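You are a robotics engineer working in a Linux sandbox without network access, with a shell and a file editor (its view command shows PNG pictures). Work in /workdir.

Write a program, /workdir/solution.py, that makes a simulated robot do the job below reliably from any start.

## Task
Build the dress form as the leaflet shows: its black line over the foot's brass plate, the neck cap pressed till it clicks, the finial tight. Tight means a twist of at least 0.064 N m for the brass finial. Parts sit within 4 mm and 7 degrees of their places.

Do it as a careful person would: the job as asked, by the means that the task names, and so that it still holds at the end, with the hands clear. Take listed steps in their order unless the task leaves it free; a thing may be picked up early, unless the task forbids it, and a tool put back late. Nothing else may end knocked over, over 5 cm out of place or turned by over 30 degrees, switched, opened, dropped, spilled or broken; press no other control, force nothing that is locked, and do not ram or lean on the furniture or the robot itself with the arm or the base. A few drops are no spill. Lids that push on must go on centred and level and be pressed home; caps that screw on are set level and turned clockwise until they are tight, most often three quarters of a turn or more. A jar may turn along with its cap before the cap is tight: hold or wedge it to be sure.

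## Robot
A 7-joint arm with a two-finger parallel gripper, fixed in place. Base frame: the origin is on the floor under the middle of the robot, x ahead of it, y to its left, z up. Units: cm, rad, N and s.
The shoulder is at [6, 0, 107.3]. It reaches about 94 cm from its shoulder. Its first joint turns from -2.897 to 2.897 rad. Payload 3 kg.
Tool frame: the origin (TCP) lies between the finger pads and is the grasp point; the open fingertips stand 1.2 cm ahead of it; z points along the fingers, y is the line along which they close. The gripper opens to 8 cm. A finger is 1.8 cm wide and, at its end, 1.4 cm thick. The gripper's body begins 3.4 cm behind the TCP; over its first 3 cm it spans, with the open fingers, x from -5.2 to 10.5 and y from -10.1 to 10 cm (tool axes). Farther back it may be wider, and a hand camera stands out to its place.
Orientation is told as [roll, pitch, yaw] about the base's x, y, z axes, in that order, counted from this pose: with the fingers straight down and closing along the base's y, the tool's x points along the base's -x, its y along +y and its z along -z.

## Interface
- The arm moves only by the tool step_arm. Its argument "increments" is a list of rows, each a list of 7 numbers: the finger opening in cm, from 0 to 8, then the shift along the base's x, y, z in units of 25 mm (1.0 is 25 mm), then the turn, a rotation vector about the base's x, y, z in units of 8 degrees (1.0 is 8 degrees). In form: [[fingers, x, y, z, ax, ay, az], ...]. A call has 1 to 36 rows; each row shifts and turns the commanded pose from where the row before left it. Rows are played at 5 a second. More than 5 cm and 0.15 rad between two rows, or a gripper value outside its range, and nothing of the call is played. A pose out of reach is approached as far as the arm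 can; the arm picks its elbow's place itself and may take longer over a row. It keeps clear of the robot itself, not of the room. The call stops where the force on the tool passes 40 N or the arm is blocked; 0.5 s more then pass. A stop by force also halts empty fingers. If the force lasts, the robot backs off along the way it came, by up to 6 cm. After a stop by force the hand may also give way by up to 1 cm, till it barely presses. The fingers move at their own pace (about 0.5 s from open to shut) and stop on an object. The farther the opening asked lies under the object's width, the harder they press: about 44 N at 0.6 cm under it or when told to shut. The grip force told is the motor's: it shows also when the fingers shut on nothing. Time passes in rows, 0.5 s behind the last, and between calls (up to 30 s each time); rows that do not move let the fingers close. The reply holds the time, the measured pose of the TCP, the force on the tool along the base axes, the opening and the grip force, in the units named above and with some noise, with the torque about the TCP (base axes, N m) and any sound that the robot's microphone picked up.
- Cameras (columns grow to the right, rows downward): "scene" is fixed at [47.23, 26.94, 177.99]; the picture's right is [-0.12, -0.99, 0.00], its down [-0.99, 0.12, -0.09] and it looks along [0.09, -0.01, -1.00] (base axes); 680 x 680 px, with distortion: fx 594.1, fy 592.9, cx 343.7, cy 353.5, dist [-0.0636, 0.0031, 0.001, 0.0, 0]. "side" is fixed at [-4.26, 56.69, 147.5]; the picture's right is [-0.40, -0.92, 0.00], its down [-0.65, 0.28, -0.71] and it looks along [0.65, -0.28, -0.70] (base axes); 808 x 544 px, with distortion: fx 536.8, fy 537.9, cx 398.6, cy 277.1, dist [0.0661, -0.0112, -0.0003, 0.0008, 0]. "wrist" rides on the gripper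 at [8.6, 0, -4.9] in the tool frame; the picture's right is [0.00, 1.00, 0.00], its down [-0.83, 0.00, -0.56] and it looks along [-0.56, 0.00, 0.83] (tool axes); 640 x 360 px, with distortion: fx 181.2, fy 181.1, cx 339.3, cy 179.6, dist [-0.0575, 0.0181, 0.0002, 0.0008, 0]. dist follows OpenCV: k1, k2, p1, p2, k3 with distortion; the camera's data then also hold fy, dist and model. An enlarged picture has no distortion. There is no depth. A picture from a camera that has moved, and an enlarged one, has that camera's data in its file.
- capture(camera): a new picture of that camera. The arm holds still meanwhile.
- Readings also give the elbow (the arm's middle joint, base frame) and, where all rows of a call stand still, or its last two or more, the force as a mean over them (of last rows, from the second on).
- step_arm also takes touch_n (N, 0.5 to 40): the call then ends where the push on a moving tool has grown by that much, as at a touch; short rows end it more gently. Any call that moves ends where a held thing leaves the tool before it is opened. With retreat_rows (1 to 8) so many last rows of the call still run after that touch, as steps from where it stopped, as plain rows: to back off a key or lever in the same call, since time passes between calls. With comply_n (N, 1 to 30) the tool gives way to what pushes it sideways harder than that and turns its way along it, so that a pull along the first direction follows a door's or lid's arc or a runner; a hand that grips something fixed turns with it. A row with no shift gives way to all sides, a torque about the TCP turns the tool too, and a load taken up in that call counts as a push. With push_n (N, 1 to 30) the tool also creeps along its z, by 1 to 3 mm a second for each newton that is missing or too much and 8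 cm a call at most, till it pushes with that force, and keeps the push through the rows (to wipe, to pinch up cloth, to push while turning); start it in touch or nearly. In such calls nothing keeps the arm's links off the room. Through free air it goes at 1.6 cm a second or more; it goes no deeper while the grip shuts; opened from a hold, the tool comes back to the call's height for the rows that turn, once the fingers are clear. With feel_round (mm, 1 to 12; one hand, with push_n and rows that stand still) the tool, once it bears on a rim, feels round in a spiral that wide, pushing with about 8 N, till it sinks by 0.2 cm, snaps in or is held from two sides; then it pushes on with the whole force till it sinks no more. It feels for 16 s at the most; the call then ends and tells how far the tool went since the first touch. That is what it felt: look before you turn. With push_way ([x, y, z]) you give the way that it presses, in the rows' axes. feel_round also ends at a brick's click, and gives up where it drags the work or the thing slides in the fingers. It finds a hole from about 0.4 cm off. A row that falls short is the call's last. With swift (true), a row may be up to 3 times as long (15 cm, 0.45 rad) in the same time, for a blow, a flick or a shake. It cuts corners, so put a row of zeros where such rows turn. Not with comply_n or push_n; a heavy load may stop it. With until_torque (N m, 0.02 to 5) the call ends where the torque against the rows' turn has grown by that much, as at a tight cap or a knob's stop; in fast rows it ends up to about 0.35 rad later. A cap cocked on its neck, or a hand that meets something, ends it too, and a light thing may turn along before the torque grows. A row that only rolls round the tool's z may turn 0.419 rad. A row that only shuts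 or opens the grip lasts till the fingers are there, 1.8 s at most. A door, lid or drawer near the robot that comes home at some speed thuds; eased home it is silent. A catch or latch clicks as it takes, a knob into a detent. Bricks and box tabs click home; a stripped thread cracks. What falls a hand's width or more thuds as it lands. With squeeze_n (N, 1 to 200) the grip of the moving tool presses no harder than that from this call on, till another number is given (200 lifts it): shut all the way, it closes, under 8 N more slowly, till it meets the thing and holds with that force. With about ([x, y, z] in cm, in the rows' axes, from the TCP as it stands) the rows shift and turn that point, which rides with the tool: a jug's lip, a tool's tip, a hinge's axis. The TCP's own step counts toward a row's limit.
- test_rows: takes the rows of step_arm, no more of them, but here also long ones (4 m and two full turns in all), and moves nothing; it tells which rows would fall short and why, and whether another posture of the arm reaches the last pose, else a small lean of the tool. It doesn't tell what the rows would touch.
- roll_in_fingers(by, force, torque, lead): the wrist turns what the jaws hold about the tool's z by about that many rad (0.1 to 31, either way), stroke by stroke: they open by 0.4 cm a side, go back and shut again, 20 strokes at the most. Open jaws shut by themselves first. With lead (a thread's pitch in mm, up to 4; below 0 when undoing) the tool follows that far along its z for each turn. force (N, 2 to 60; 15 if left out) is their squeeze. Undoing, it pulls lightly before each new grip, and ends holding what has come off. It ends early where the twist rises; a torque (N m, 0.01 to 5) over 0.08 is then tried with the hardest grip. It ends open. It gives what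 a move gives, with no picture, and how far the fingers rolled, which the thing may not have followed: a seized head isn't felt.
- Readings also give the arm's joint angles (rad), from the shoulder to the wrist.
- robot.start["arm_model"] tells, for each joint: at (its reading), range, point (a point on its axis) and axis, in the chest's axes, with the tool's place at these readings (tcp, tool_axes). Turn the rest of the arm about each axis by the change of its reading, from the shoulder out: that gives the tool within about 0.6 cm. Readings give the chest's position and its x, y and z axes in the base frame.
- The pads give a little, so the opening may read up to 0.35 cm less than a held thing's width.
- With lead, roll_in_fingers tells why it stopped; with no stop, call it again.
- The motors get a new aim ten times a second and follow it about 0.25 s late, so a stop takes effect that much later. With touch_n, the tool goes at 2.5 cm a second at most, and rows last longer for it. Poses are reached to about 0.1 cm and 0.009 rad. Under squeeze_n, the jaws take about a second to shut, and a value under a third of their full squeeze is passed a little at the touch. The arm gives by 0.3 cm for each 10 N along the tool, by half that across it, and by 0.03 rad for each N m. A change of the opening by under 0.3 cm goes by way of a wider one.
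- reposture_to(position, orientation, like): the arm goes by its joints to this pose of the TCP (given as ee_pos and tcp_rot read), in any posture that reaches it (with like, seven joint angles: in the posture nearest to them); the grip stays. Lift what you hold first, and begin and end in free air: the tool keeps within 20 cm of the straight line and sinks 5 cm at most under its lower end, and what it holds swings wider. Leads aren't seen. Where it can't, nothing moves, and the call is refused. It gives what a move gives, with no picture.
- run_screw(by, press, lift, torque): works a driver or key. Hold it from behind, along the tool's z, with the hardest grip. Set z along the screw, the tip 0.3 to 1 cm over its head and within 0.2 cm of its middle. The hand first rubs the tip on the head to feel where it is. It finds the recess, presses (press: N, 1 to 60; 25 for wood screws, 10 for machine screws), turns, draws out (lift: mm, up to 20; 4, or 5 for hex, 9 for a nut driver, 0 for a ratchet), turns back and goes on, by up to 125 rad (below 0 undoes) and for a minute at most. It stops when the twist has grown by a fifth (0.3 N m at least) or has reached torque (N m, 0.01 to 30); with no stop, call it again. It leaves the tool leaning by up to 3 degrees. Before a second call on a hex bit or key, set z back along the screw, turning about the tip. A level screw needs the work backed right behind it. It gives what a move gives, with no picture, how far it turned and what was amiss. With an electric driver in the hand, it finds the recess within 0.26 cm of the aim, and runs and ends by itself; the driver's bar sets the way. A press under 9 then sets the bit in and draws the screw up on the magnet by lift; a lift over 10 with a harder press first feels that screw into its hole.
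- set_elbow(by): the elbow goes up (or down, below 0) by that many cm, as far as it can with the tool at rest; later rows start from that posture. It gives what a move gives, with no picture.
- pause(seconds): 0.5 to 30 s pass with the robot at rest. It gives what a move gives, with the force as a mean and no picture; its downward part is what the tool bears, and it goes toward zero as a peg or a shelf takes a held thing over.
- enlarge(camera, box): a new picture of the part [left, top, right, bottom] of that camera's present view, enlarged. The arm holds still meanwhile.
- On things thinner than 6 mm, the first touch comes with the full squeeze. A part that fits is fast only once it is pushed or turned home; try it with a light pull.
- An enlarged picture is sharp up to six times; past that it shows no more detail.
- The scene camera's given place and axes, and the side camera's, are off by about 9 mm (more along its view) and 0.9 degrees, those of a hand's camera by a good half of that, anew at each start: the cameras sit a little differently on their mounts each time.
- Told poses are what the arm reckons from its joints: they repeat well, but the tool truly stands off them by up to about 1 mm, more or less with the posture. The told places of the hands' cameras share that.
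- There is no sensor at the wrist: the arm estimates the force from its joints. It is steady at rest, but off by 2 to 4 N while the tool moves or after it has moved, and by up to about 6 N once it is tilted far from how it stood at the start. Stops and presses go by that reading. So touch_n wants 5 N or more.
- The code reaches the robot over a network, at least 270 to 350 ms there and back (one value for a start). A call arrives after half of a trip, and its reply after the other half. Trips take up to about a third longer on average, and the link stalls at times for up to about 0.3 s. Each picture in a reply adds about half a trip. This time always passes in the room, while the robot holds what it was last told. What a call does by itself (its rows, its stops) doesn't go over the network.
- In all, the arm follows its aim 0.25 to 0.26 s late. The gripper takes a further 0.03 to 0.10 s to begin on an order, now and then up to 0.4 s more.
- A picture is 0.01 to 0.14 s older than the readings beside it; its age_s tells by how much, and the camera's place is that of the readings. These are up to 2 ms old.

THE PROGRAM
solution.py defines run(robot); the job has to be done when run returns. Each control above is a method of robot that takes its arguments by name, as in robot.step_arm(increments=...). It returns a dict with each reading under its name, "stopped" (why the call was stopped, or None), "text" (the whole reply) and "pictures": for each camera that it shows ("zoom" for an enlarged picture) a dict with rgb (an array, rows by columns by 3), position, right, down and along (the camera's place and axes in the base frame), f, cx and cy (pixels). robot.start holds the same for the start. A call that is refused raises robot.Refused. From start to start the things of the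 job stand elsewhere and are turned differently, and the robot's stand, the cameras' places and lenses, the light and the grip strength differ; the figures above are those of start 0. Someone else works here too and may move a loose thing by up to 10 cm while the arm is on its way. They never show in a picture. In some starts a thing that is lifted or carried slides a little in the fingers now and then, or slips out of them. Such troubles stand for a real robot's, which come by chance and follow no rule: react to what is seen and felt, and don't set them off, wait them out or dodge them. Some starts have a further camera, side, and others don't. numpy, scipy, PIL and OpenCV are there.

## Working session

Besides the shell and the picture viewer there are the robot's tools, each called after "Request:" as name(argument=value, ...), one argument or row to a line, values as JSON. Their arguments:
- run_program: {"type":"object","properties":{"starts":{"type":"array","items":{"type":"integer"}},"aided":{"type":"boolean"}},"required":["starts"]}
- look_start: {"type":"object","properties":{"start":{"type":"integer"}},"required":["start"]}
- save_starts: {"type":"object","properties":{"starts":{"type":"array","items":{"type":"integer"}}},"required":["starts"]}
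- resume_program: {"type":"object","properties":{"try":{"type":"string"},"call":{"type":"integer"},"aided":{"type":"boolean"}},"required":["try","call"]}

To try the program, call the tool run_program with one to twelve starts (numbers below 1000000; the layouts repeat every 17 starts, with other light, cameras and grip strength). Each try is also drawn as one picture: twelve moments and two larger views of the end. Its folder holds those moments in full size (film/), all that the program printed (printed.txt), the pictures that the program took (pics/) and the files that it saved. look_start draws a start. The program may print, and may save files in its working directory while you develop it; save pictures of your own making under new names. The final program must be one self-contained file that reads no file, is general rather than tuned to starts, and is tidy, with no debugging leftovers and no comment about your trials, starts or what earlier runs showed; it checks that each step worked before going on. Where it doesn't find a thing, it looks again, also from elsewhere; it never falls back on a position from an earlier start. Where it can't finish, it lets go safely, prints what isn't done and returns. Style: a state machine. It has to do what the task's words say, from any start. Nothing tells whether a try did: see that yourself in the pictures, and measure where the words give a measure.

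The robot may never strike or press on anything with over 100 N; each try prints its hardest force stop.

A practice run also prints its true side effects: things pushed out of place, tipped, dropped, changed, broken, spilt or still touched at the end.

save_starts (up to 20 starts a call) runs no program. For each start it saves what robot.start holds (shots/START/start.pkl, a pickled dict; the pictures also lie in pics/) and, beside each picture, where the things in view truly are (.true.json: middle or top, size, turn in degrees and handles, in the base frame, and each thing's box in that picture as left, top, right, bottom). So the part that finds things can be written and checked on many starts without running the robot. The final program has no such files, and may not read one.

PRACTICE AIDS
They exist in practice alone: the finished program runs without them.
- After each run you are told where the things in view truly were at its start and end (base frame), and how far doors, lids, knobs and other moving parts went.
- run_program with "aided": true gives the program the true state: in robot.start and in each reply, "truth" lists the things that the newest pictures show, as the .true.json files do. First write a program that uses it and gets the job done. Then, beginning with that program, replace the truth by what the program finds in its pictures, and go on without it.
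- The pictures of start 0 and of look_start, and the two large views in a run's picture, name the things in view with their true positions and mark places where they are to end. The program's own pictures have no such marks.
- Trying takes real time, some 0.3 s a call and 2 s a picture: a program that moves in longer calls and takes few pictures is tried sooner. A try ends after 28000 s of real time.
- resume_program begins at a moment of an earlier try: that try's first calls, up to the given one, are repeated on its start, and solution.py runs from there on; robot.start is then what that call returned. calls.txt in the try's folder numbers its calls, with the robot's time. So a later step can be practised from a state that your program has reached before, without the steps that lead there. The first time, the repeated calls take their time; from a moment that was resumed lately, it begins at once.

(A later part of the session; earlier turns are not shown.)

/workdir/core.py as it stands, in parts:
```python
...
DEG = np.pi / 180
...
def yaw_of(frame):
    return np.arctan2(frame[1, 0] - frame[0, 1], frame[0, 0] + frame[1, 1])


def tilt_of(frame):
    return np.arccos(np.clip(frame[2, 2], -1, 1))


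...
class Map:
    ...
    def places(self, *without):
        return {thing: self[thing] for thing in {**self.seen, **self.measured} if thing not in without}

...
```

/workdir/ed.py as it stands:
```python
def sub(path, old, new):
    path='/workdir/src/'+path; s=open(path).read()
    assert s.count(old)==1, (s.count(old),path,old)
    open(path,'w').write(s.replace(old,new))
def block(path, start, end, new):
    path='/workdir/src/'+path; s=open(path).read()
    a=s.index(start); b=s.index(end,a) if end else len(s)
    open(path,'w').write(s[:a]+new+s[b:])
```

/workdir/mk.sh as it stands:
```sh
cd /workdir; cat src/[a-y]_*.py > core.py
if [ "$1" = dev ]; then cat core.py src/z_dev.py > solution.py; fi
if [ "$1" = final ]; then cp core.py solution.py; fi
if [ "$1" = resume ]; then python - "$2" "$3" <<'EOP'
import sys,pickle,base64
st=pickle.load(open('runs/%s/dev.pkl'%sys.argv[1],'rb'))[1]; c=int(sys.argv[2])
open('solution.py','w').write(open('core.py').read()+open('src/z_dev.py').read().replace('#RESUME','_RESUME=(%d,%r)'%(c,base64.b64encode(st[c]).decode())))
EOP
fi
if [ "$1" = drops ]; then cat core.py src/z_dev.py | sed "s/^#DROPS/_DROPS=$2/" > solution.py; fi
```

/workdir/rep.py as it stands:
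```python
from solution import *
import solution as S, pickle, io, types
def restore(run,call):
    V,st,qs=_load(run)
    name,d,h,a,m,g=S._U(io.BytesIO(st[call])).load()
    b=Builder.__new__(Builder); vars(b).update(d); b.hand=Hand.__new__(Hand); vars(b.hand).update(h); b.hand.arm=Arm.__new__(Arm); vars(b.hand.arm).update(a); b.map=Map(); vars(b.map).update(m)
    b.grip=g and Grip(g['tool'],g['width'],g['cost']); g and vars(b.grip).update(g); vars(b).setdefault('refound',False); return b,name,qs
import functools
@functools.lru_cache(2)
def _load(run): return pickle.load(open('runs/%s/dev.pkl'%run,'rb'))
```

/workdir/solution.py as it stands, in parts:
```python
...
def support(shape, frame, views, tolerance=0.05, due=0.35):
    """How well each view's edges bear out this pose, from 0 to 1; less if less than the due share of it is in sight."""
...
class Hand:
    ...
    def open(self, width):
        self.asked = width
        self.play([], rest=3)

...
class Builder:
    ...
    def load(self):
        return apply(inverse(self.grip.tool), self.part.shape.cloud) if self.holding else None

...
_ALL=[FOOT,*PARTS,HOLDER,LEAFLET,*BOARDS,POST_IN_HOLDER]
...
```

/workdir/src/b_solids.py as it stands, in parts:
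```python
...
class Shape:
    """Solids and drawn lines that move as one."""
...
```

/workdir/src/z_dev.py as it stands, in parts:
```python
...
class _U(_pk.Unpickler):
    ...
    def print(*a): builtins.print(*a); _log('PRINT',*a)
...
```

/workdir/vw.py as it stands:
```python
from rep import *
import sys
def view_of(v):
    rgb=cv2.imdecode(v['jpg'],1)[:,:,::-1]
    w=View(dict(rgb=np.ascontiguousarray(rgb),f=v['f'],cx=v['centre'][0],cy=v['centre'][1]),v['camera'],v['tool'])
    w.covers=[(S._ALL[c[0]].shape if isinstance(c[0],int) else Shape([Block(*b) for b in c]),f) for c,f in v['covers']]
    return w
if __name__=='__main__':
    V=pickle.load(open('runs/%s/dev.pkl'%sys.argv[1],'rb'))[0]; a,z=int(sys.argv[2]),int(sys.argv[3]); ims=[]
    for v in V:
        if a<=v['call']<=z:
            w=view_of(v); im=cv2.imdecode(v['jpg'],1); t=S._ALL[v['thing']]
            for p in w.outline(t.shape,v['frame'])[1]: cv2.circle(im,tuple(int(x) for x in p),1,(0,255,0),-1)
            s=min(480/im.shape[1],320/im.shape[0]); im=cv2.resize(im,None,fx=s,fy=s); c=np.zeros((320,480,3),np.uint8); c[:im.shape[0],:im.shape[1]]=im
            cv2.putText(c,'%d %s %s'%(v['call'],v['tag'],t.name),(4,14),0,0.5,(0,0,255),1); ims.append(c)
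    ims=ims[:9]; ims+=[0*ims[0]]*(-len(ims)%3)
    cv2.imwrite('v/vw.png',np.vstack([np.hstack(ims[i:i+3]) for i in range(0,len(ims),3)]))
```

Request:
run_program(
  starts=[512,513,514,515,516,517,518,519,520,521,522,523],
)

```text
start 512: the program ran to its end; ended at 993 s after 424 calls; force stops 0; side effects: none; picture: runs/035_start512/film.png
truly, at the start (base frame, cm): dress form foot middle [49.6, 27.8, 75.2], turned 24.0 degrees; pin cushion middle [39.9, 19.6, 74.9], turned -115.0 degrees; turned post middle [36.2, 38.0, 79.6], turned -41.0 degrees; oval plate middle [25.2, 57.0, 76.2], turned -79.0 degrees; hip section middle [85.4, 2.9, 78.1], turned 175.0 degrees; waist section middle [27.7, 24.8, 78.0], turned 5.0 degrees; bust section middle [72.8, -4.6, 77.9], turned 152.0 degrees; shoulder section middle [42.1, 47.5, 78.1], turned -54.0 degrees; neck cap middle [55.8, 16.4, 75.9], turned -118.0 degrees; brass finial middle [66.1, 22.0, 76.2], turned -19.0 degrees; dress form parts board middle [30.2, 43.3, 75.2], turned -41.0 degrees; dress form leaflet middle [69.0, 44.5, 87.3], turned -48.0 degrees
truly, at the end (base frame, cm): dress form foot middle [49.6, 27.8, 75.2], turned 24.0 degrees; pin cushion middle [49.7, 27.9, 77.3], turned -92.0 degrees; turned post middle [49.6, 27.8, 79.5], turned -155.0 degrees; oval plate middle [49.6, 27.8, 84.0], turned -156.0 degrees; hip section middle [49.6, 28.0, 86.9], turned 22.0 degrees; waist section middle [49.6, 27.8, 91.6], turned 22.0 degrees; bust section middle [49.7, 27.4, 96.0], turned 22.0 degrees; shoulder section middle [49.6, 27.7, 100.4], turned 25.0 degrees; neck cap middle [49.6, 27.8, 104.0], turned 87.0 degrees; brass finial middle [49.6, 27.8, 105.7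], turned 82.0 degrees
The dress form is built.
real 1120 s, clock 993, calls 424

start 513: the program ran to its end; ended at 1025 s after 471 calls; force stops 0; side effects: none; picture: runs/035_start513/film.png
truly, at the start (base frame, cm): dress form foot middle [52.2, 20.2, 75.2], turned -42.0 degrees; pin cushion middle [47.7, 39.9, 75.7], turned -115.0 degrees; turned post middle [40.1, 34.4, 79.6], turned -45.0 degrees; oval plate middle [15.7, 42.7, 76.2], turned -56.0 degrees; hip section middle [83.2, -0.1, 78.2], turned 37.0 degrees; waist section middle [29.3, 40.1, 78.1], turned 2.0 degrees; bust section middle [72.0, 8.5, 77.9], turned 40.0 degrees; shoulder section middle [33.3, 59.0, 78.1], turned -94.0 degrees; neck cap middle [56.9, 10.7, 75.6], turned -108.0 degrees; brass finial middle [58.2, -10.7, 75.4], turned 176.0 degrees; dress form parts board middle [71.2, 3.3, 74.4], turned -45.0 degrees
truly, at the end (base frame, cm): dress form foot middle [52.2, 20.2, 75.2], turned -42.0 degrees; pin cushion middle [52.2, 20.2, 77.3], turned -172.0 degrees; turned post middle [52.3, 20.2, 79.5], turned -41.0 degrees; oval plate middle [52.3, 20.2, 84.0], turned 139.0 degrees; hip section middle [52.4, 20.3, 86.9], turned -42.0 degrees; waist section middle [52.3, 20.2, 91.6], turned -43.0 degrees; bust section middle [52.0, 19.9, 96.0], turned -43.0 degrees; shoulder section middle [52.1, 20.1, 100.4], turned -40.0 degrees; neck cap middle [52.3, 20.2, 104.2], turned -49.0 degrees; brass finial middle [52.3, 20.2, 105.8], turned -169.0 degrees
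neck cap, grasp: it is no longer where it was measured
The dress form is built.
real 1111 s, clock 1025, calls 471

start 514: the program ran to its end; ended at 895 s after 399 calls; force stops 0; side effects: none; picture: runs/035_start514/film.png
truly, at the start (base frame, cm): dress form foot middle [30.2, 52.9, 75.2], turned -65.0 degrees; pin cushion middle [12.5, 56.5, 75.7], turned 152.0 degrees; turned post middle [11.9, 63.8, 79.6], turned -46.0 degrees; oval plate middle [-5.6, 54.5, 75.4], turned -51.0 degrees; hip section middle [52.4, 28.3, 78.2], turned 60.0 degrees; waist section middle [2.2, 61.2, 78.1], turned 50.0 degrees; bust section middle [47.7, 16.0, 77.9], turned 178.0 degrees; shoulder section middle [15.8, 83.7, 77.8], turned 178.0 degrees; neck cap middle [58.9, 47.1, 75.1], turned -14.0 degrees; brass finial middle [26.0, 38.6, 75.4], turned 167.0 degrees; dress form parts board middle [46.0, 29.8, 74.4], turned -46.0 degrees
truly, at the end (base frame, cm): dress form foot middle [30.2, 52.9, 75.2], turned -65.0 degrees; pin cushion middle [30.1, 53.0, 77.3], turned 103.0 degrees; turned post middle [30.2, 52.9, 79.5], turned -64.0 degrees; oval plate middle [30.2, 52.9, 84.0], turned -64.0 degrees; hip section middle [30.4, 53.0, 86.9], turned -67.0 degrees; waist section middle [30.3, 52.9, 91.6], turned -65.0 degrees; bust section middle [29.9, 52.7, 96.0], turned -65.0 degrees; shoulder section middle [30.1, 52.8, 100.4], turned -64.0 degrees; neck cap middle [30.2, 52.9, 104.2], turned -79.0 degrees; brass finial middle [30.2, 52.9, 105.8], turned 177.0 degrees
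The dress form is built.
real 1052 s, clock 895, calls 399

start 515: the program ran to its end; ended at 1023 s after 446 calls; force stops 0; side effects: none; picture: runs/035_start515/film.png
truly, at the start (base frame, cm): dress form foot middle [51.1, 41.1, 75.2], turned 160.0 degrees; pin cushion middle [42.6, 26.7, 74.9], turned 156.0 degrees; turned post middle [33.0, 48.6, 79.6], turned -45.0 degrees; oval plate middle [25.3, 31.7, 75.9], turned 129.0 degrees; hip section middle [82.9, 20.0, 78.1], turned 2.0 degrees; waist section middle [7.2, 52.9, 78.0], turned 63.0 degrees; bust section middle [55.7, 17.8, 77.9], turned 161.0 degrees; shoulder section middle [35.4, 64.9, 78.1], turned 145.0 degrees; neck cap middle [58.4, -3.9, 75.1], turned 64.0 degrees; brass finial middle [35.5, 23.8, 75.4], turned -73.0 degrees; dress form parts board middle [63.5, 16.4, 74.4], turned -40.0 degrees; dress form parts board middle [27.4, 54.2, 75.2], turned -45.0 degrees; dress form leaflet middle [66.9, 53.2, 87.3], turned -43.0 degrees
truly, at the end (base frame, cm): dress form foot middle [51.1, 41.1, 75.2], turned 160.0 degrees; pin cushion middle [51.0, 41.1, 77.3], turned -30.0 degrees; turned post middle [51.2, 41.1, 79.5], turned 161.0 degrees; oval plate middle [51.2, 41.1, 84.0], turned -18.0 degrees; hip section middle [51.1, 40.9, 86.9], turned 160.0 degrees; waist section middle [51.1, 41.0, 91.6], turned 160.0 degrees; bust section middle [51.3, 41.4, 96.0], turned 161.0 degrees; shoulder section middle [51.1, 41.1, 100.4], turned 160.0 degrees; neck cap middle [51.1, 41.0, 104.0], turned 74.0 degrees; brass finial middle [51.1, 41.0, 105.7], turned 162.0 degrees
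finial, grasp: it is no longer where it was measured
finial, carry: it does not show rightly in the fingers
The dress form is built.
real 1142 s, clock 1022, calls 446

start 516: the program ran to its end; ended at 1117 s after 506 calls; force stops 0; side effects: none; picture: runs/035_start516/film.png
truly, at the start (base frame, cm): dress form foot middle [58.5, 36.3, 75.2], turned 59.0 degrees; pin cushion middle [40.7, 59.7, 75.7], turned 1.0 degrees; turned post middle [43.6, 45.0, 79.6], turned -45.0 degrees; oval plate middle [34.7, 34.0, 76.2], turned 166.0 degrees; hip section middle [58.5, 5.8, 77.8], turned -36.0 degrees; waist section middle [48.5, 52.9, 78.1], turned 57.0 degrees; bust section middle [45.4, 19.8, 77.1], turned 11.0 degrees; shoulder section middle [42.2, 70.6, 77.7], turned -43.0 degrees; neck cap middle [84.8, 4.1, 75.9], turned 155.0 degrees; brass finial middle [74.8, 31.9, 76.2], turned -123.0 degrees; dress form parts board middle [74.9, 13.6, 74.4], turned -47.0 degrees
truly, at the end (base frame, cm): dress form foot middle [58.5, 36.3, 75.2], turned 59.0 degrees; pin cushion middle [58.5, 36.3, 77.3], turned 36.0 degrees; turned post middle [58.5, 36.3, 79.5], turned 58.0 degrees; oval plate middle [58.5, 36.3, 84.0], turned -121.0 degrees; hip section middle [58.3, 36.5, 86.9], turned 56.0 degrees; waist section middle [58.4, 36.4, 91.6], turned 58.0 degrees; bust section middle [58.8, 36.1, 96.0], turned 59.0 degrees; shoulder section middle [58.5, 36.3, 100.4], turned 60.0 degrees; neck cap middle [58.4, 36.4, 104.0], turned 35.0 degrees; brass finial middle [58.4, 36.4, 105.7], turned -116.0 degrees
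pin cushion, carry: the arm was stopped: stopped in row 6: the held thing left the tool; the commanded pose is now the measured one
pin cushion, carry: it has left the fingers
shoulder section, carry: the arm was stopped: stopped in row 10: the held thing left the tool; the commanded pose is now the measured one
The dress form is built.
real 1211 s, clock 1117, calls 506

start 517: the program ran to its end; ended at 902 s after 391 calls; force stops 0; side effects: none; picture: runs/035_start517/film.png
truly, at the start (base frame, cm): dress form foot middle [63.1, 30.3, 75.2], turned 158.0 degrees; pin cushion middle [37.5, 24.9, 74.9], turned 14.0 degrees; turned post middle [47.2, 41.5, 79.6], turned -45.0 degrees; oval plate middle [23.8, 49.6, 76.2], turned 28.0 degrees; hip section middle [82.7, 17.9, 78.2], turned -3.0 degrees; waist section middle [55.8, 43.7, 78.1], turned 139.0 degrees; bust section middle [79.0, 1.3, 77.9], turned -70.0 degrees; shoulder section middle [34.4, 41.3, 78.1], turned -168.0 degrees; neck cap middle [56.0, 15.3, 75.1], turned -58.0 degrees; brass finial middle [66.8, 1.8, 76.2], turned -135.0 degrees; dress form parts board middle [41.5, 47.2, 75.2], turned -45.0 degrees; dress form leaflet middle [79.2, 47.7, 87.3], turned -42.0 degrees
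truly, at the end (base frame, cm): dress form foot middle [63.1, 30.3, 75.2], turned 158.0 degrees; pin cushion middle [63.1, 30.2, 77.3], turned -173.0 degrees; turned post middle [63.1, 30.3, 79.5], turned -21.0 degrees; oval plate middle [63.1, 30.2, 84.0], turned 159.0 degrees; hip section middle [63.0, 30.0, 86.9], turned 157.0 degrees; waist section middle [63.1, 30.1, 91.6], turned 157.0 degrees; bust section middle [63.2, 30.5, 96.0], turned 159.0 degrees; shoulder section middle [63.2, 30.3, 100.4], turned 159.0 degrees; neck cap middle [63.1, 30.2, 104.0], turned 176.0 degrees; brass finial middle [63.1, 30.2, 105.7], turned 101.0 degrees
The dress form is built.
real 1053 s, clock 902, calls 391

start 518: the program ran to its end; ended at 1034 s after 468 calls; force stops 0; side effects: none; picture: runs/035_start518/film.png
truly, at the start (base frame, cm): dress form foot middle [41.2, 40.7, 75.2], turned -36.0 degrees; pin cushion middle [27.6, 60.7, 75.7], turned -102.0 degrees; turned post middle [36.6, 59.2, 79.6], turned -45.0 degrees; oval plate middle [10.9, 63.4, 76.2], turned 174.0 degrees; hip section middle [81.8, 18.8, 78.0], turned -123.0 degrees; waist section middle [22.2, 70.0, 78.1], turned 83.0 degrees; bust section middle [61.3, 24.4, 77.9], turned 83.0 degrees; shoulder section middle [43.9, 67.5, 78.1], turned 131.0 degrees; neck cap middle [55.3, 52.5, 75.1], turned 39.0 degrees; brass finial middle [70.5, 40.0, 76.2], turned -1.0 degrees; dress form parts board middle [30.9, 64.8, 75.2], turned -45.0 degrees
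truly, at the end (base frame, cm): dress form foot middle [41.2, 40.8, 75.2], turned -36.0 degrees; pin cushion middle [41.1, 40.8, 77.3], turned 176.0 degrees; turned post middle [41.2, 40.7, 79.5], turned 144.0 degrees; oval plate middle [41.2, 40.7, 84.0], turned -36.0 degrees; hip section middle [41.3, 40.9, 86.9], turned -37.0 degrees; waist section middle [41.2, 40.7, 91.6], turned -39.0 degrees; bust section middle [41.0, 40.4, 96.0], turned -37.0 degrees; shoulder section middle [41.1, 40.6, 100.4], turned -35.0 degrees; neck cap middle [41.2, 40.7, 104.0], turned 23.0 degrees; brass finial middle [41.2, 40.7, 105.7], turned -22.0 degrees
post, carry: the arm was stopped: stopped in row 8: the held thing left the tool; the commanded pose is now the measured one
The dress form is built.
real 1181 s, clock 1034, calls 468

start 519: the program ran to its end; ended at 1040 s after 464 calls; force stops 0; side effects: none; picture: runs/035_start519/film.png
truly, at the start (base frame, cm): dress form foot middle [50.8, 26.7, 75.2], turned 55.0 degrees; pin cushion middle [53.0, 50.9, 75.7], turned -59.0 degrees; turned post middle [43.2, 45.3, 79.6], turned -47.0 degrees; oval plate middle [33.9, 51.1, 76.2], turned 121.0 degrees; hip section middle [87.2, 12.3, 78.2], turned 99.0 degrees; waist section middle [29.2, 64.7, 77.9], turned 105.0 degrees; bust section middle [65.6, 21.6, 77.9], turned -46.0 degrees; shoulder section middle [18.8, 50.2, 78.1], turned -80.0 degrees; neck cap middle [64.5, -2.0, 75.7], turned -160.0 degrees; brass finial middle [76.4, -3.2, 76.2], turned -31.0 degrees; dress form parts board middle [72.5, 11.1, 74.4], turned -37.0 degrees
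truly, at the end (base frame, cm): dress form foot middle [50.8, 26.7, 75.2], turned 55.0 degrees; pin cushion middle [50.9, 26.7, 77.3], turned 161.0 degrees; turned post middle [50.8, 26.7, 79.5], turned 55.0 degrees; oval plate middle [50.8, 26.7, 84.0], turned 56.0 degrees; hip section middle [50.7, 26.9, 86.9], turned 55.0 degrees; waist section middle [50.8, 26.8, 91.6], turned 55.0 degrees; bust section middle [51.2, 26.6, 96.0], turned 56.0 degrees; shoulder section middle [50.9, 26.7, 100.4], turned 56.0 degrees; neck cap middle [50.8, 26.8, 104.0], turned 163.0 degrees; brass finial middle [50.8, 26.8, 105.7], turned 101.0 degrees
The dress form is built.
real 1156 s, clock 1040, calls 464

start 520: the program ran to its end; ended at 912 s after 396 calls; force stops 0; side effects: none; picture: runs/035_start520/film.png
truly, at the start (base frame, cm): dress form foot middle [50.5, 40.8, 75.2], turned -72.0 degrees; pin cushion middle [16.4, 64.5, 75.6], turned 102.0 degrees; turned post middle [33.0, 48.6, 79.6], turned -45.0 degrees; oval plate middle [39.4, 69.3, 75.4], turned 146.0 degrees; hip section middle [79.3, 17.6, 78.2], turned -51.0 degrees; waist section middle [25.1, 40.9, 78.1], turned -96.0 degrees; bust section middle [43.3, 23.8, 77.1], turned -136.0 degrees; shoulder section middle [25.4, 72.0, 78.1], turned 69.0 degrees; neck cap middle [60.8, 0.4, 75.9], turned -91.0 degrees; brass finial middle [63.2, 28.5, 76.2], turned -6.0 degrees
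truly, at the end (base frame, cm): dress form foot middle [50.5, 40.8, 75.2], turned -72.0 degrees; pin cushion middle [50.5, 40.9, 77.3], turned -3.0 degrees; turned post middle [50.5, 40.8, 79.5], turned -72.0 degrees; oval plate middle [50.4, 40.8, 84.0], turned -72.0 degrees; hip section middle [50.6, 40.9, 86.9], turned -70.0 degrees; waist section middle [50.5, 40.8, 91.6], turned -72.0 degrees; bust section middle [50.0, 40.7, 96.0], turned -72.0 degrees; shoulder section middle [50.3, 40.8, 100.4], turned -71.0 degrees; neck cap middle [50.4, 40.9, 104.0], turned 153.0 degrees; brass finial middle [50.4, 40.9, 105.7], turned 58.0 degrees
The dress form is built.
real 1102 s, clock 912, calls 396

start 521: the program ran to its end; ended at 907 s after 401 calls; force stops 0; side effects: none; picture: runs/035_start521/film.png
truly, at the start (base frame, cm): dress form foot middle [57.7, 28.1, 75.2], turned 155.0 degrees; pin cushion middle [44.5, 59.0, 75.7], turned -44.0 degrees; turned post middle [47.2, 41.5, 79.6], turned -45.0 degrees; oval plate middle [27.8, 47.6, 76.2], turned 158.0 degrees; hip section middle [74.8, 19.8, 78.2], turned 99.0 degrees; waist section middle [34.6, 62.2, 77.9], turned -110.0 degrees; bust section middle [45.9, 18.5, 77.1], turned 132.0 degrees; shoulder section middle [51.3, 49.4, 78.1], turned -21.0 degrees; neck cap middle [73.3, 8.6, 75.9], turned 23.0 degrees; brass finial middle [56.3, 8.7, 75.4], turned 31.0 degrees
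truly, at the end (base frame, cm): dress form foot middle [57.7, 28.1, 75.2], turned 155.0 degrees; pin cushion middle [57.7, 28.1, 77.3], turned 141.0 degrees; turned post middle [57.7, 28.1, 79.5], turned 156.0 degrees; oval plate middle [57.7, 28.1, 84.0], turned -23.0 degrees; hip section middle [57.6, 27.9, 86.9], turned 155.0 degrees; waist section middle [57.7, 28.0, 91.6], turned 156.0 degrees; bust section middle [57.8, 28.4, 96.0], turned 156.0 degrees; shoulder section middle [57.7, 28.1, 100.4], turned 156.0 degrees; neck cap middle [57.6, 28.0, 104.2], turned 0.0 degrees; brass finial middle [57.6, 28.0, 105.8], turned 49.0 degrees
The dress form is built.
real 1042 s, clock 906, calls 401

start 522: the program ran to its end; ended at 1017 s after 457 calls; force stops 0; side effects: none; picture: runs/035_start522/film.png
truly, at the start (base frame, cm): dress form foot middle [58.3, 29.3, 75.2], turned -85.0 degrees; pin cushion middle [53.5, 3.8, 75.3], turned -158.0 degrees; turned post middle [43.6, 38.0, 79.6], turned -45.0 degrees; oval plate middle [24.1, 32.6, 75.9], turned 160.0 degrees; hip section middle [82.6, -1.6, 78.2], turned -18.0 degrees; waist section middle [32.0, 38.4, 78.1], turned -50.0 degrees; bust section middle [74.7, 20.3, 77.9], turned 147.0 degrees; shoulder section middle [50.7, 59.8, 77.3], turned -162.0 degrees; neck cap middle [42.2, 19.1, 75.1], turned -64.0 degrees; brass finial middle [50.4, 12.9, 75.4], turned -122.0 degrees; dress form parts board middle [38.0, 43.6, 75.2], turned -45.0 degrees; dress form leaflet middle [77.2, 42.3, 87.3], turned -46.0 degrees; dress form parts board middle [73.8, 5.7, 74.4], turned -51.0 degrees
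truly, at the end (base frame, cm): dress form foot middle [58.3, 29.3, 75.2], turned -85.0 degrees; pin cushion middle [58.4, 29.3, 77.3], turned -170.0 degrees; turned post middle [58.3, 29.3, 79.5], turned 96.0 degrees; oval plate middle [58.4, 29.3, 84.0], turned 96.0 degrees; hip section middle [58.6, 29.3, 86.9], turned -86.0 degrees; waist section middle [58.4, 29.3, 91.6], turned -85.0 degrees; bust section middle [58.0, 29.3, 96.0], turned -84.0 degrees; shoulder section middle [58.3, 29.3, 100.4], turned -85.0 degrees; neck cap middle [58.4, 29.4, 104.0], turned -164.0 degrees; brass finial middle [58.4, 29.4, 105.7], turned 137.0 degrees
post, carry: the arm was stopped: stopped in row 17: the held thing left the tool; the commanded pose is now the measured one
The dress form is built.
real 1169 s, clock 1017, calls 457

start 523: the program ran to its end; ended at 1088 s after 487 calls; force stops 0; side effects: none; picture: runs/035_start523/film.png
truly, at the start (base frame, cm): dress form foot middle [39.8, 22.4, 75.2], turned 173.0 degrees; pin cushion middle [22.9, 28.9, 75.4], turned -153.0 degrees; turned post middle [33.0, 41.5, 79.6], turned -45.0 degrees; oval plate middle [10.4, 51.4, 76.2], turned 53.0 degrees; hip section middle [63.0, 23.4, 78.2], turned 49.0 degrees; waist section middle [31.0, 51.1, 78.1], turned 169.0 degrees; bust section middle [47.4, 36.0, 77.1], turned 123.0 degrees; shoulder section middle [38.3, 63.8, 77.3], turned -151.0 degrees; neck cap middle [75.9, 11.1, 75.9], turned 84.0 degrees; brass finial middle [89.0, 12.3, 75.4], turned 160.0 degrees; dress form parts board middle [64.3, 8.9, 74.4], turned -39.0 degrees; dress form leaflet middle [63.5, 49.0, 87.3], turned -43.0 degrees
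truly, at the end (base frame, cm): dress form foot middle [39.8, 22.4, 75.2], turned 173.0 degrees; pin cushion middle [39.7, 22.4, 77.3], turned -162.0 degrees; turned post middle [39.8, 22.3, 79.5], turned 173.0 degrees; oval plate middle [39.7, 22.3, 84.0], turned -5.0 degrees; hip section middle [39.8, 22.2, 86.9], turned 175.0 degrees; waist section middle [39.8, 22.3, 91.6], turned 173.0 degrees; bust section middle [39.8, 22.8, 96.0], turned 174.0 degrees; shoulder section middle [39.8, 22.5, 100.4], turned 174.0 degrees; neck cap middle [39.8, 22.4, 104.0], turned 63.0 degrees; brass finial middle [39.8, 22.4, 105.7], turned 64.0 degrees
oval plate, grasp: it is no longer where it was measured
oval plate, inspect: it is not where it was thought to be
oval plate, seat: it did not go onto its seat
The dress form is built.
real 1166 s, clock 1088, calls 487
```

```bash
cd /workdir && f(){ n=$(grep -n "$2" runs/$1/log.txt | head -1 | cut -d: -f1); echo "=== $1"; sed -n "$((n-$3)),$((n+$4))p" runs/$1/log.txt | cut -c1-190; }; f 035_start523 "did not go onto" 14 12; f 034_start502 "did not go onto" 12 10; f 035_start515 "does not show rightly" 12 12
```

```text
=== 035_start523
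== #168 t=332 real 356 GRASP oval plate  j3 0.15 dq 0.14 grip pitch -12 cost 1.3
   fit grasp oval plate [0.83] moved [-0.02  0.01 -0.02] 0.1 
     #173 step_arm {'touch_n': 6} [6.45, 59.45, 76.47] F [0.0, 0.5, -0.8] open 4.51 
   creep from [ 0.48 -0.48  2.97] to [-0.08  0.08  0.03] turn [-0.03 -0.    0.1 ]
     #174 step_arm {'squeeze_n': 40} [6.47, 59.45, 76.46] F [-0.4, 0.6, -0.7] open 2.37 
== #175 t=344 real 366 CARRY oval plate  j3 0.09 dq 0.10 
   in_hand 0.77 shift [ 0.13 -0.03 -0.05] turn [0.2  0.   0.54] 
== #181 t=356 real 379 SEAT oval plate  j3 -0.04 dq 0.04 
   in_hand 0.76 shift [0.09 0.01 0.57] turn [-0.08  0.51  0.51] 
   fit seat post [0.74] moved [-0.04 -0.09  0.14] -0.2 
     #189 step_arm {'touch_n': 6} [39.77, 22.43, 86.29] F [-1.8, 0.7, 0.4] open 2.3 stopped in row 14: the force on the tool changed by as much as was asked; the commanded pose now lies on t
   creep from [-0.03 -0.1   2.47] to [-0.   -0.05  1.12] turn [ 0.09 -0.08 -0.18]
     #190 step_arm {'push_n': 10} [39.8, 22.41, 86.26] F [-1.5, 0.2, 10.4] open 2.3 
     #191 step_arm {'push_n': 10, 'feel_round': 4} [39.78, 22.42, 86.13] F [0.7, 0.3, 4.6] open 2.3 the tool went since the first touch: [-0.02, 0.01, -0.14]
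PRINT oval plate, seat: it did not go onto its seat
== #191 t=388 real 428 RECOVER oval plate  j3 -0.07 dq 0.08 
== #192 t=390 real 430 CARRY oval plate  j3 -0.07 dq 0.08 
   in_hand 0.72 shift [0.07 0.03 0.49] turn [-1.03 -0.55 -0.29] 
== #194 t=392 real 433 SEAT oval plate  j3 -0.01 dq 0.01 
   in_hand 0.79 shift [0. 0. 0.] turn [-0.28 -1.24 -0.18] 
   fit seat post [0.79] moved [-0.06 -0.02  0.13] 0.1 
     #202 step_arm {'touch_n': 6} [39.88, 22.5, 86.11] F [-0.3, -0.6, -1.0] open 2.3 stopped in row 19: the force on the tool changed by as much as was asked; the commanded pose now lies on 
   creep from [-0.16 -0.06  2.44] to [ 0.1  -0.01  0.44] turn [-0.11  0.13  0.24]
== #204 t=408 real 450 INSPECT oval plate  j3 -0.04 dq 0.05 
   recognise oval plate 0.78 [0.78] moved [-0.11  0.09 -0.02]  cpu 0.2
   recognise oval plate 0.78 [0.81 0.75] moved [ 0.   -0.08  0.07]  cpu 0.3
== #211 t=418 real 459 CHOOSE oval plate  j3 0.05 dq 0.05 
=== 034_start502
     #288 step_arm {'touch_n': 6} [65.81, 21.88, 80.51] F [1.7, 1.0, 0.3] open 3.76 
   creep from [ 0.45 -0.41  3.  ] to [-0.07  0.01  0.01] turn [-0.21 -0.04  0.13]
     #289 step_arm {'squeeze_n': 40} [65.8, 21.9, 80.54] F [0.2, 0.4, 0.0] open 1.56 
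== #290 t=552 real 513 CARRY bust section  j3 -0.17 dq 0.17 
   in_hand 0.78 shift [-0.07 -0.02  0.05] turn [-0.28  0.06  0.49] err [-0.03  0.03 -0.01] yaw -0.4 tilt 0.3/0
== #292 t=557 real 519 SEAT bust section  j3 0.06 dq 0.06 
   in_hand 0.79 shift [ 0.01  0.01 -0.  ] turn [-0.14  0.3  -0.33] err [ 0.    0.01 -0.03] yaw -0.4 tilt 0.5/1
   fit seat waist section [0.73] moved [ 0.01 -0.01  0.02] 0.4 err [-0.06 -0.06 -0.04] yaw 0.2 tilt 0.4/0
     #300 step_arm {'touch_n': 6} [50.78, 26.72, 99.62] F [3.0, -0.5, 0.7] open 1.52 stopped in row 16: the force on the tool changed by as much as was asked; the commanded pose now lies on 
   creep from [0.07 0.14 2.82] to [0.12 0.1  1.49] turn [ 0.18 -0.15 -0.01]
     #301 step_arm {'push_n': 10} [50.82, 26.79, 99.55] F [1.5, 0.1, 11.1] open 1.52 
     #302 step_arm {'push_n': 10, 'feel_round': 4} [50.83, 26.85, 99.54] F [0.3, -1.7, 4.7] open 1.52 the tool went since the first touch: [0.04, 0.07, -0.02]
PRINT bust section, seat: it did not go onto its seat
== #302 t=589 real 575 RECOVER bust section  j3 0.06 dq 0.06 
== #303 t=591 real 580 CARRY bust section  j3 0.06 dq 0.06 
   in_hand 0.69 shift [-0.2  -0.01  0.95] turn [ 0.2   0.59 -0.06] err [ 0.    0.02 -0.14] yaw -0.3 tilt 0.9/1
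== #305 t=594 real 586 SEAT bust section  j3 0.08 dq 0.08 
   in_hand 0.71 shift [-0.   -0.   -0.02] turn [ 0.16 -0.65 -0.04] err [ 0.04  0.1  -0.07] yaw -0.3 tilt 0.6/1
   fit seat waist section [0.73] moved [ 0.03  0.02 -0.06] 0.1 err [ 0.07  0.07 -0.11] yaw 0.3 tilt 0.4/0
     #313 step_arm {'touch_n': 6} [50.79, 26.66, 99.55] F [1.7, -2.9, 0.5] open 1.52 stopped in row 22: the force on the tool changed by as much as was asked; the commanded pose now lies on 
   creep from [0.11 0.11 2.8 ] to [0.14 0.05 0.46] turn [ 0.42 -0.1   0.16]
== #315 t=611 real 606 INSPECT bust section  j3 0.07 dq 0.08 
   recognise bust section 0.71 [0.71] moved [-0.11 -0.02  0.08] err [-0.04  0.02 -0.01] yaw -0.9 tilt 0.7/0 cpu 0.3
=== 035_start515
== #334 t=661 real 696 INSPECT finial  j3 -0.01 dq 0.00 
   recognise finial 0.07 [0.07] moved [1.   2.14 0.22]  cpu 1.4
   recognise finial 0.47 [0.95 0.  ] moved [ 0.12 -0.02  0.11]  cpu 2.1
   recognise finial 0.60 [0.89 0.9  0.  ] moved [-0.09  0.02 -0.11]  cpu 2.7
== #340 t=674 real 712 PLAN finial  j3 0.05 dq 0.06 
== #340 t=674 real 713 GRASP finial  j3 0.05 dq 0.06 grip pitch -0 cost 0.0
   fit grasp finial [0.52] moved [ 0.01  0.   -0.  ] 0.0 
     #345 step_arm {'touch_n': 6} [35.49, 23.84, 75.64] F [-0.6, 0.9, 2.3] open 4.48 
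   creep from [0.05 0.05 2.98] to [-0.02  0.03 -0.05] turn [-0.06 -0.17 -0.1 ]
     #346 step_arm {'squeeze_n': 40} [35.48, 23.84, 75.64] F [0.4, 0.6, 2.0] open 2.19 
== #347 t=695 real 725 CARRY finial  j3 -0.04 dq 0.07 
   in_hand 0.10 shift [ 0.34 -0.   -0.03] turn [ -0.04 -27.03  -0.13] 
PRINT finial, carry: it does not show rightly in the fingers
== #348 t=695 real 727 RECOVER finial staging j3 -0.04 dq 0.07 
== #349 t=698 real 729 CARRY finial staging j3 -0.03 dq 0.03 
   in_hand 0.00 shift [ 0.   -0.01 -0.09] turn [-0.   -0.02 -0.  ] 
== #355 t=711 real 743 PUT_ASIDE finial staging j3 0.01 dq 0.01 lean 0
   in_hand 0.87 shift [ 0.04 -0.03 -0.01] turn [ 0.27  1.3  -0.03] 
     #358 step_arm {'touch_n': 6} [61.71, 17.94, 76.46] F [0.4, 0.0, 2.3] open 2.19 stopped in row 27: the force on the tool changed by as much as was asked; the commanded pose now lies on t
   creep from [-0.01 -0.03  4.11] to [ 0.03 -0.05  1.19] turn [-0.09 -0.14 -0.29]
== #360 t=723 real 755 CHOOSE finial staging j3 0.02 dq 0.02 
== #360 t=723 real 755 INSPECT finial  j3 0.02 dq 0.02 
   recognise finial 0.87 [0.87] moved [-0.04  0.    0.05]  cpu 0.1
   recognise finial 0.87 [0.88 0.86] moved [ 0.03  0.01 -0.03]  cpu 0.1
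== #366 t=732 real 764 PLAN finial  j3 0.20 dq 0.19 
```

```bash
cd /workdir && n=$(grep -n "does not show rightly" runs/035_start515/log.txt | head -1 | cut -d: -f1); sed -n "$((n-26)),$((n-12))p" runs/035_start515/log.txt | cut -c1-170; python vw.py 035_start515 322 356; python - <<'E'
from rep import *
np.set_printoptions(precision=1,suppress=True)
b,name,_=restore('035_start515',347)
for t,f in b.map.places().items(): print(t.name,f[:3,3],'%.0f %.0f'%(yaw_of(f)/DEG,tilt_of(f)/DEG))
E
grep -n "def hides" -B1 -A22 src/b_solids.py
```

```text
     #309 step_arm {'push_n': 24} [51.28, 41.25, 105.49] F [-2.1, 0.6, 22.8] open 1.06 heard: snap
== #311 t=621 real 667 INSPECT neck cap  j3 0.04 dq 0.04 
   recognise neck cap 0.91 [0.91] moved [ 0.07 -0.02 -0.13]  cpu 0.1
   recognise neck cap 0.92 [0.92 0.92] moved [-0.02 -0.01 -0.  ]  cpu 0.2
== #315 t=627 real 673 CHOOSE neck cap  j3 0.14 dq 0.15 
== #315 t=627 real 673 INSPECT finial  j3 0.14 dq 0.15 
   recognise finial 0.89 [0.89] moved [-0.08 -0.02 -0.34]  cpu 0.1
   recognise finial 0.89 [0.9  0.89] moved [ 0.05  0.   -0.03]  cpu 0.2
== #329 t=649 real 688 PLAN finial  j3 -0.05 dq 0.05 
== #329 t=649 real 689 GRASP finial  j3 -0.05 dq 0.05 grip pitch 0 cost 0.0
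   fit grasp finial [0.44] moved [ 0.03  0.01 -0.01] 0.0 
PRINT finial, grasp: it is no longer where it was measured
== #332 t=657 real 694 RECOVER finial  j3 -0.02 dq 0.02 
== #334 t=661 real 696 CHOOSE finial  j3 -0.01 dq 0.00 
== #334 t=661 real 696 INSPECT finial  j3 -0.01 dq 0.00 
leaflet [65.2 52.1 88.5] -43 30
board [63.7 16.3 74. ] 51 0
board [27.6 54.2 74. ] 46 0
foot [51.1 41.1 74. ] 160 0
holder [33.  48.5 74.7] 135 1
pin cushion [51.  41.2 76.3] 175 0
post [51.1 41.1 74.8] 159 0
oval plate [51.1 41.1 82.6] -20 0
hip section [51.1 41.1 83.5] 159 0
waist section [51.1 41.1 88.3] 159 0
bust section [51.1 41.1 92.9] 159 0
shoulder section [51.2 41.2 97.1] 160 0
neck cap [ 51.2  41.1 102.9] 10 1
122-
123:    def hides(self, points, eye):
124-        """Whether this shape lies between the points and the eye, all in its own frame."""
125-        rays = unit(eye - points)
126-        nearest = np.einsum("ij,ij->i", self.middle - points, rays)
127-        gap = np.linalg.norm(points + nearest[:, None] * rays - self.middle, axis=1)
128-        near = np.flatnonzero((gap < self.radius) & (nearest > -self.radius))
129-        begin = np.maximum(nearest[near] - self.radius, 0)
130-        samples = points[near, None] + (begin[:, None] + self.RAY_STEPS)[..., None] * rays[near, None]
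131-        hidden = np.zeros(len(points), bool)
132-        for solid in self.solids:
133-            hidden[near] |= solid.contains(samples, 0.03).any(axis=1)
134-        return hidden
135-
136-    def outline(self, eye):
137-        """Points of the edges that face the eye, and the normals of the planes through them and the eye."""
138-        point, tangent, face_a, face_b = np.moveaxis(self.edges, 1, 0)
139-        ray = unit(eye - point)
140-        shown = np.maximum(np.einsum("ij,ij->i", face_a, ray), np.einsum("ij,ij->i", face_b, ray)) > 0.05
141-        found = [(point[shown], unit(np.cross(tangent[shown], ray[shown])))]
142-        found += [s.horizon(eye) for s in self.solids if s.skin is not None]
143-        return np.concatenate([f[0] for f in found]), np.concatenate([f[1] for f in found])
```

View /workdir/v/vw.png

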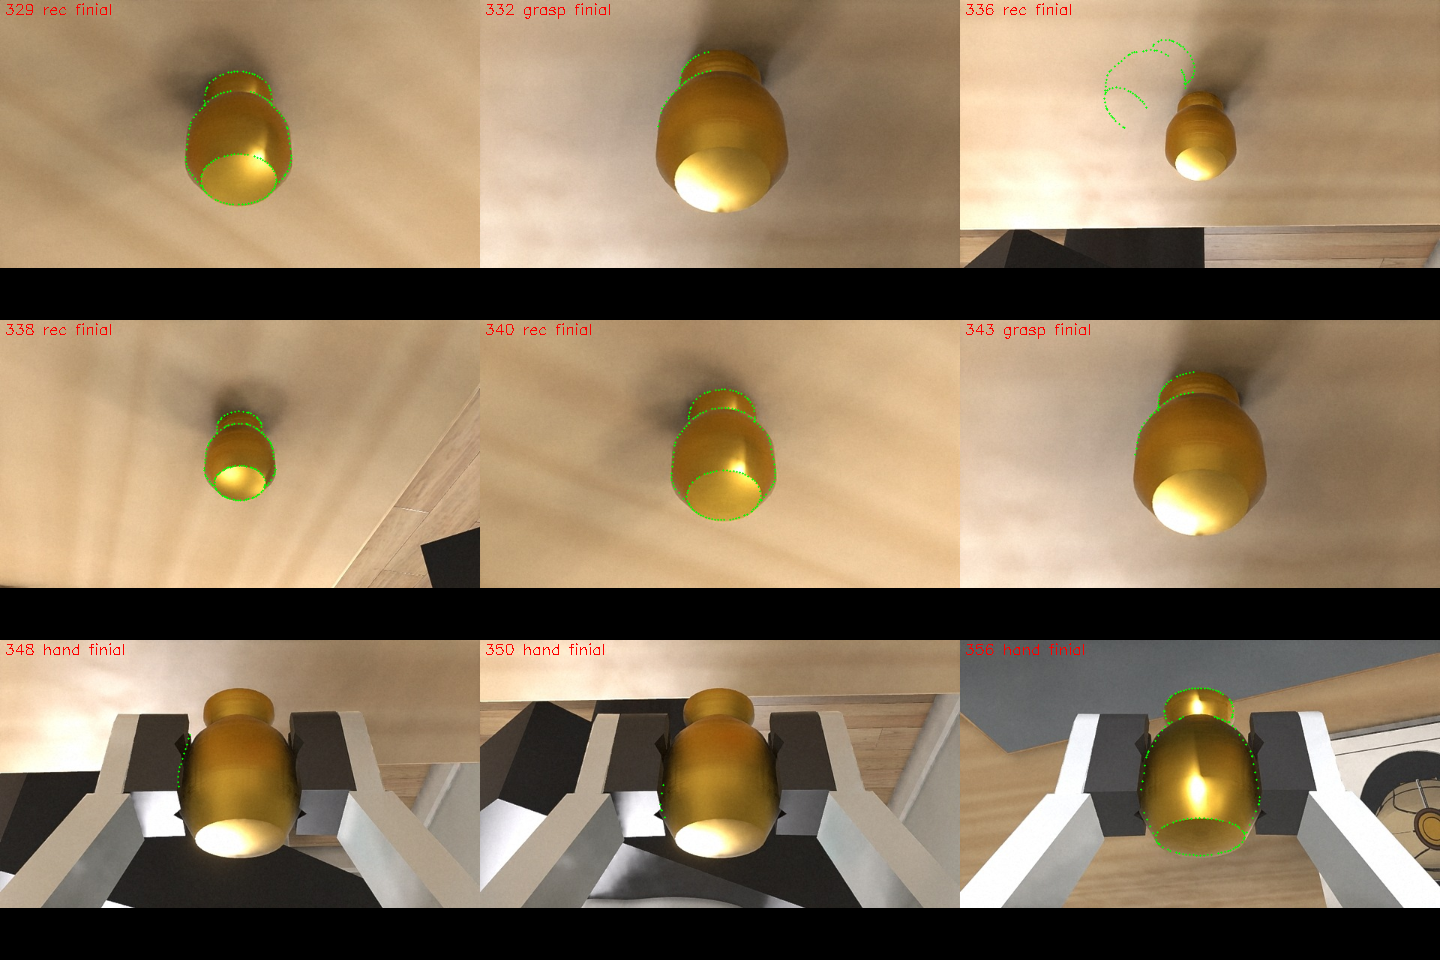

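```bash
cd /workdir && python - <<'E'
from ed import sub
sub('b_solids.py','''        begin = np.maximum(nearest[near] - self.radius, 0)
        samples = points[near, None] + (begin[:, None] + self.RAY_STEPS)[..., None] * rays[near, None]
''','''        begin, end = np.maximum(nearest[near, None] - self.radius, 0), np.linalg.norm(eye - points[near, None], axis=2)
        samples = points[near, None] + np.minimum(begin + self.RAY_STEPS, end)[..., None] * rays[near, None]
''')
E
grep -n "RAY_STEPS" src/*.py; cp solution.py old_dev.py; sh mk.sh dev; cat > t46.py <<'E'
from rep import *
from vw import view_of
import sys,glob,old_dev
from multiprocessing import Pool
def one(run):
    V=pickle.load(open('runs/%s/dev.pkl'%run,'rb'))[0]; out=[]; new=Shape.hides
    for v in V:
        w=view_of(v); t=S._ALL[v['thing']]
        Shape.hides=old_dev.Shape.hides; a=support(t.shape,v['frame'],[w])[0]
        Shape.hides=new; b=support(t.shape,v['frame'],[w])[0]
        if abs(a-b)>0.02: out.append('%d %s %s %.2f>%.2f'%(v['call'],v['tag'],t.name[:4],a,b))
    return '%s %d %s'%(run,len(V),out)
with Pool(4) as p: print('\n'.join(p.map(one,[f[5:-8] for f in sorted(glob.glob('runs/03[25]*/dev.pkl'))])))
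E
python t46.py
```

```text
src/b_solids.py:112:    RAY_STEPS = np.cumsum(np.geomspace(0.12, 0.9, 26))
src/b_solids.py:130:        samples = points[near, None] + np.minimum(begin + self.RAY_STEPS, end)[..., None] * rays[near, None]
032_start412 116 []
032_start413 111 []
032_start414 110 []
032_start415 117 []
032_start416 110 []
032_start417 129 []
032_start418 127 []
032_start419 111 []
032_start420 128 []
032_start421 118 []
032_start422 113 []
032_start423 110 ['304 hand neck 0.56>0.81']
035_start512 110 []
035_start513 113 []
035_start514 105 []
035_start515 115 ['332 grasp fini 0.43>0.75', '336 rec fini 0.06>0.09', '343 grasp fini 0.51>0.78', '348 hand fini 0.12>0.37', '350 hand fini 0.00>0.59']
035_start516 120 []
035_start517 105 []
035_start518 116 []
035_start519 123 []
035_start520 105 []
035_start521 105 ['242 rec shou 0.95>0.86']
035_start522 111 []
035_start523 113 []
```

```bash
cd /workdir && grep -h "^PRINT" runs/029*/log.txt runs/03[1245]*/log.txt | sed 's/stopped in row [0-9]*//' | cut -c1-110 | sed 's/^PRINT [a-z ]*, //' | sort | uniq -c | sort -rn; echo; grep -B1 "it is no longer where" runs/029*/log.txt runs/03[1245]*/log.txt | grep "fit grasp" | cut -c6-100
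```

```text
     50 PRINT The dress form is built.
     25 inspect: it is not where it was thought to be
     16 grasp: it is no longer where it was measured
      4 seat: it did not go onto its seat
      4 carry: the arm was stopped: : the held thing left the tool; the commanded pose is now the meas
      4 carry: the arm was stopped: : the held thing left the tool; the commanded pose is now the m
      4 carry: the arm was stopped: : the held thing left the tool; the commanded pose is now 
      4 carry: it has left the fingers
      3 grasp: the fingers did not shut on it rightly
      3 carry: the arm was stopped: : the held thing left the tool; the commanded pose is now the measur
      2 carry: the arm was stopped: : the held thing left the tool; the commanded pose is now the measured
      1 seat: the arm was stopped: : the held thing left the tool; the commanded pose is now the me
      1 grasp: no clear way
      1 carry: the arm was stopped: : the held thing left the tool; the commanded pose is now the me
      1 carry: the arm was stopped: : the held thing left the tool; the commanded pose is now the 
      1 carry: the arm was stopped: : the held thing left the tool; the commanded pose is now the
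      1 carry: it does not show rightly in the fingers
      1 PRINT Not done: the neck cap, the finial, the black line over the brass plate
      1 PRINT Not done: the finial, the black line over the brass plate

029_start314/log.txt-   fit grasp pin cushion [0.05] moved [-0. -0. -0.] -0.0 
029_start320/log.txt-   fit grasp oval plate [0.07] moved [-0.   -0.01 -0.  ] 0.0 
029_start321/log.txt-   fit grasp pin cushion [0.07] moved [-0.01  0.   -0.  ] 0.0 
031_start402/log.txt-   fit grasp oval plate [0.06] moved [ 0.    0.01 -0.  ] -0.0 
031_start403/log.txt-   fit grasp finial [0.03] moved [-0.  0.  0.] -0.0 
031_start407/log.txt-   fit grasp neck cap [0.03] moved [-0. -0. -0.] -0.0 
031_start408/log.txt-   fit grasp neck cap [0.14] moved [-0.01 -0.01 -0.  ] -0.0 
031_start409/log.txt-   fit grasp finial [0.04] moved [-0. -0. -0.] 0.0 
032_start417/log.txt-   fit grasp pin cushion [0.02] moved [ 0.  0. -0.] -0.0 
032_start418/log.txt-   fit grasp finial [0.11] moved [ 0.01 -0.02 -0.01] -0.0 
034_start500/log.txt-   fit grasp finial [0.11] moved [-0.01 -0.   -0.  ] 0.0 err [-2.26 -9.55 
034_start502/log.txt-   fit grasp oval plate [0.02] moved [0. 0. 0.] 0.0 err [-1.41  9.48  0.04
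034_start510/log.txt-   fit grasp bust section [0.02] moved [ 0.  0. -0.] -0.0 err [-5.76  3.3 
035_start513/log.txt-   fit grasp neck cap [0.03] moved [-0. -0. -0.] 0.0 
035_start515/log.txt-   fit grasp finial [0.44] moved [ 0.03  0.01 -0.01] 0.0 
035_start523/log.txt-   fit grasp oval plate [0.05] moved [ 0.01 -0.    0.  ] -0.0 
```

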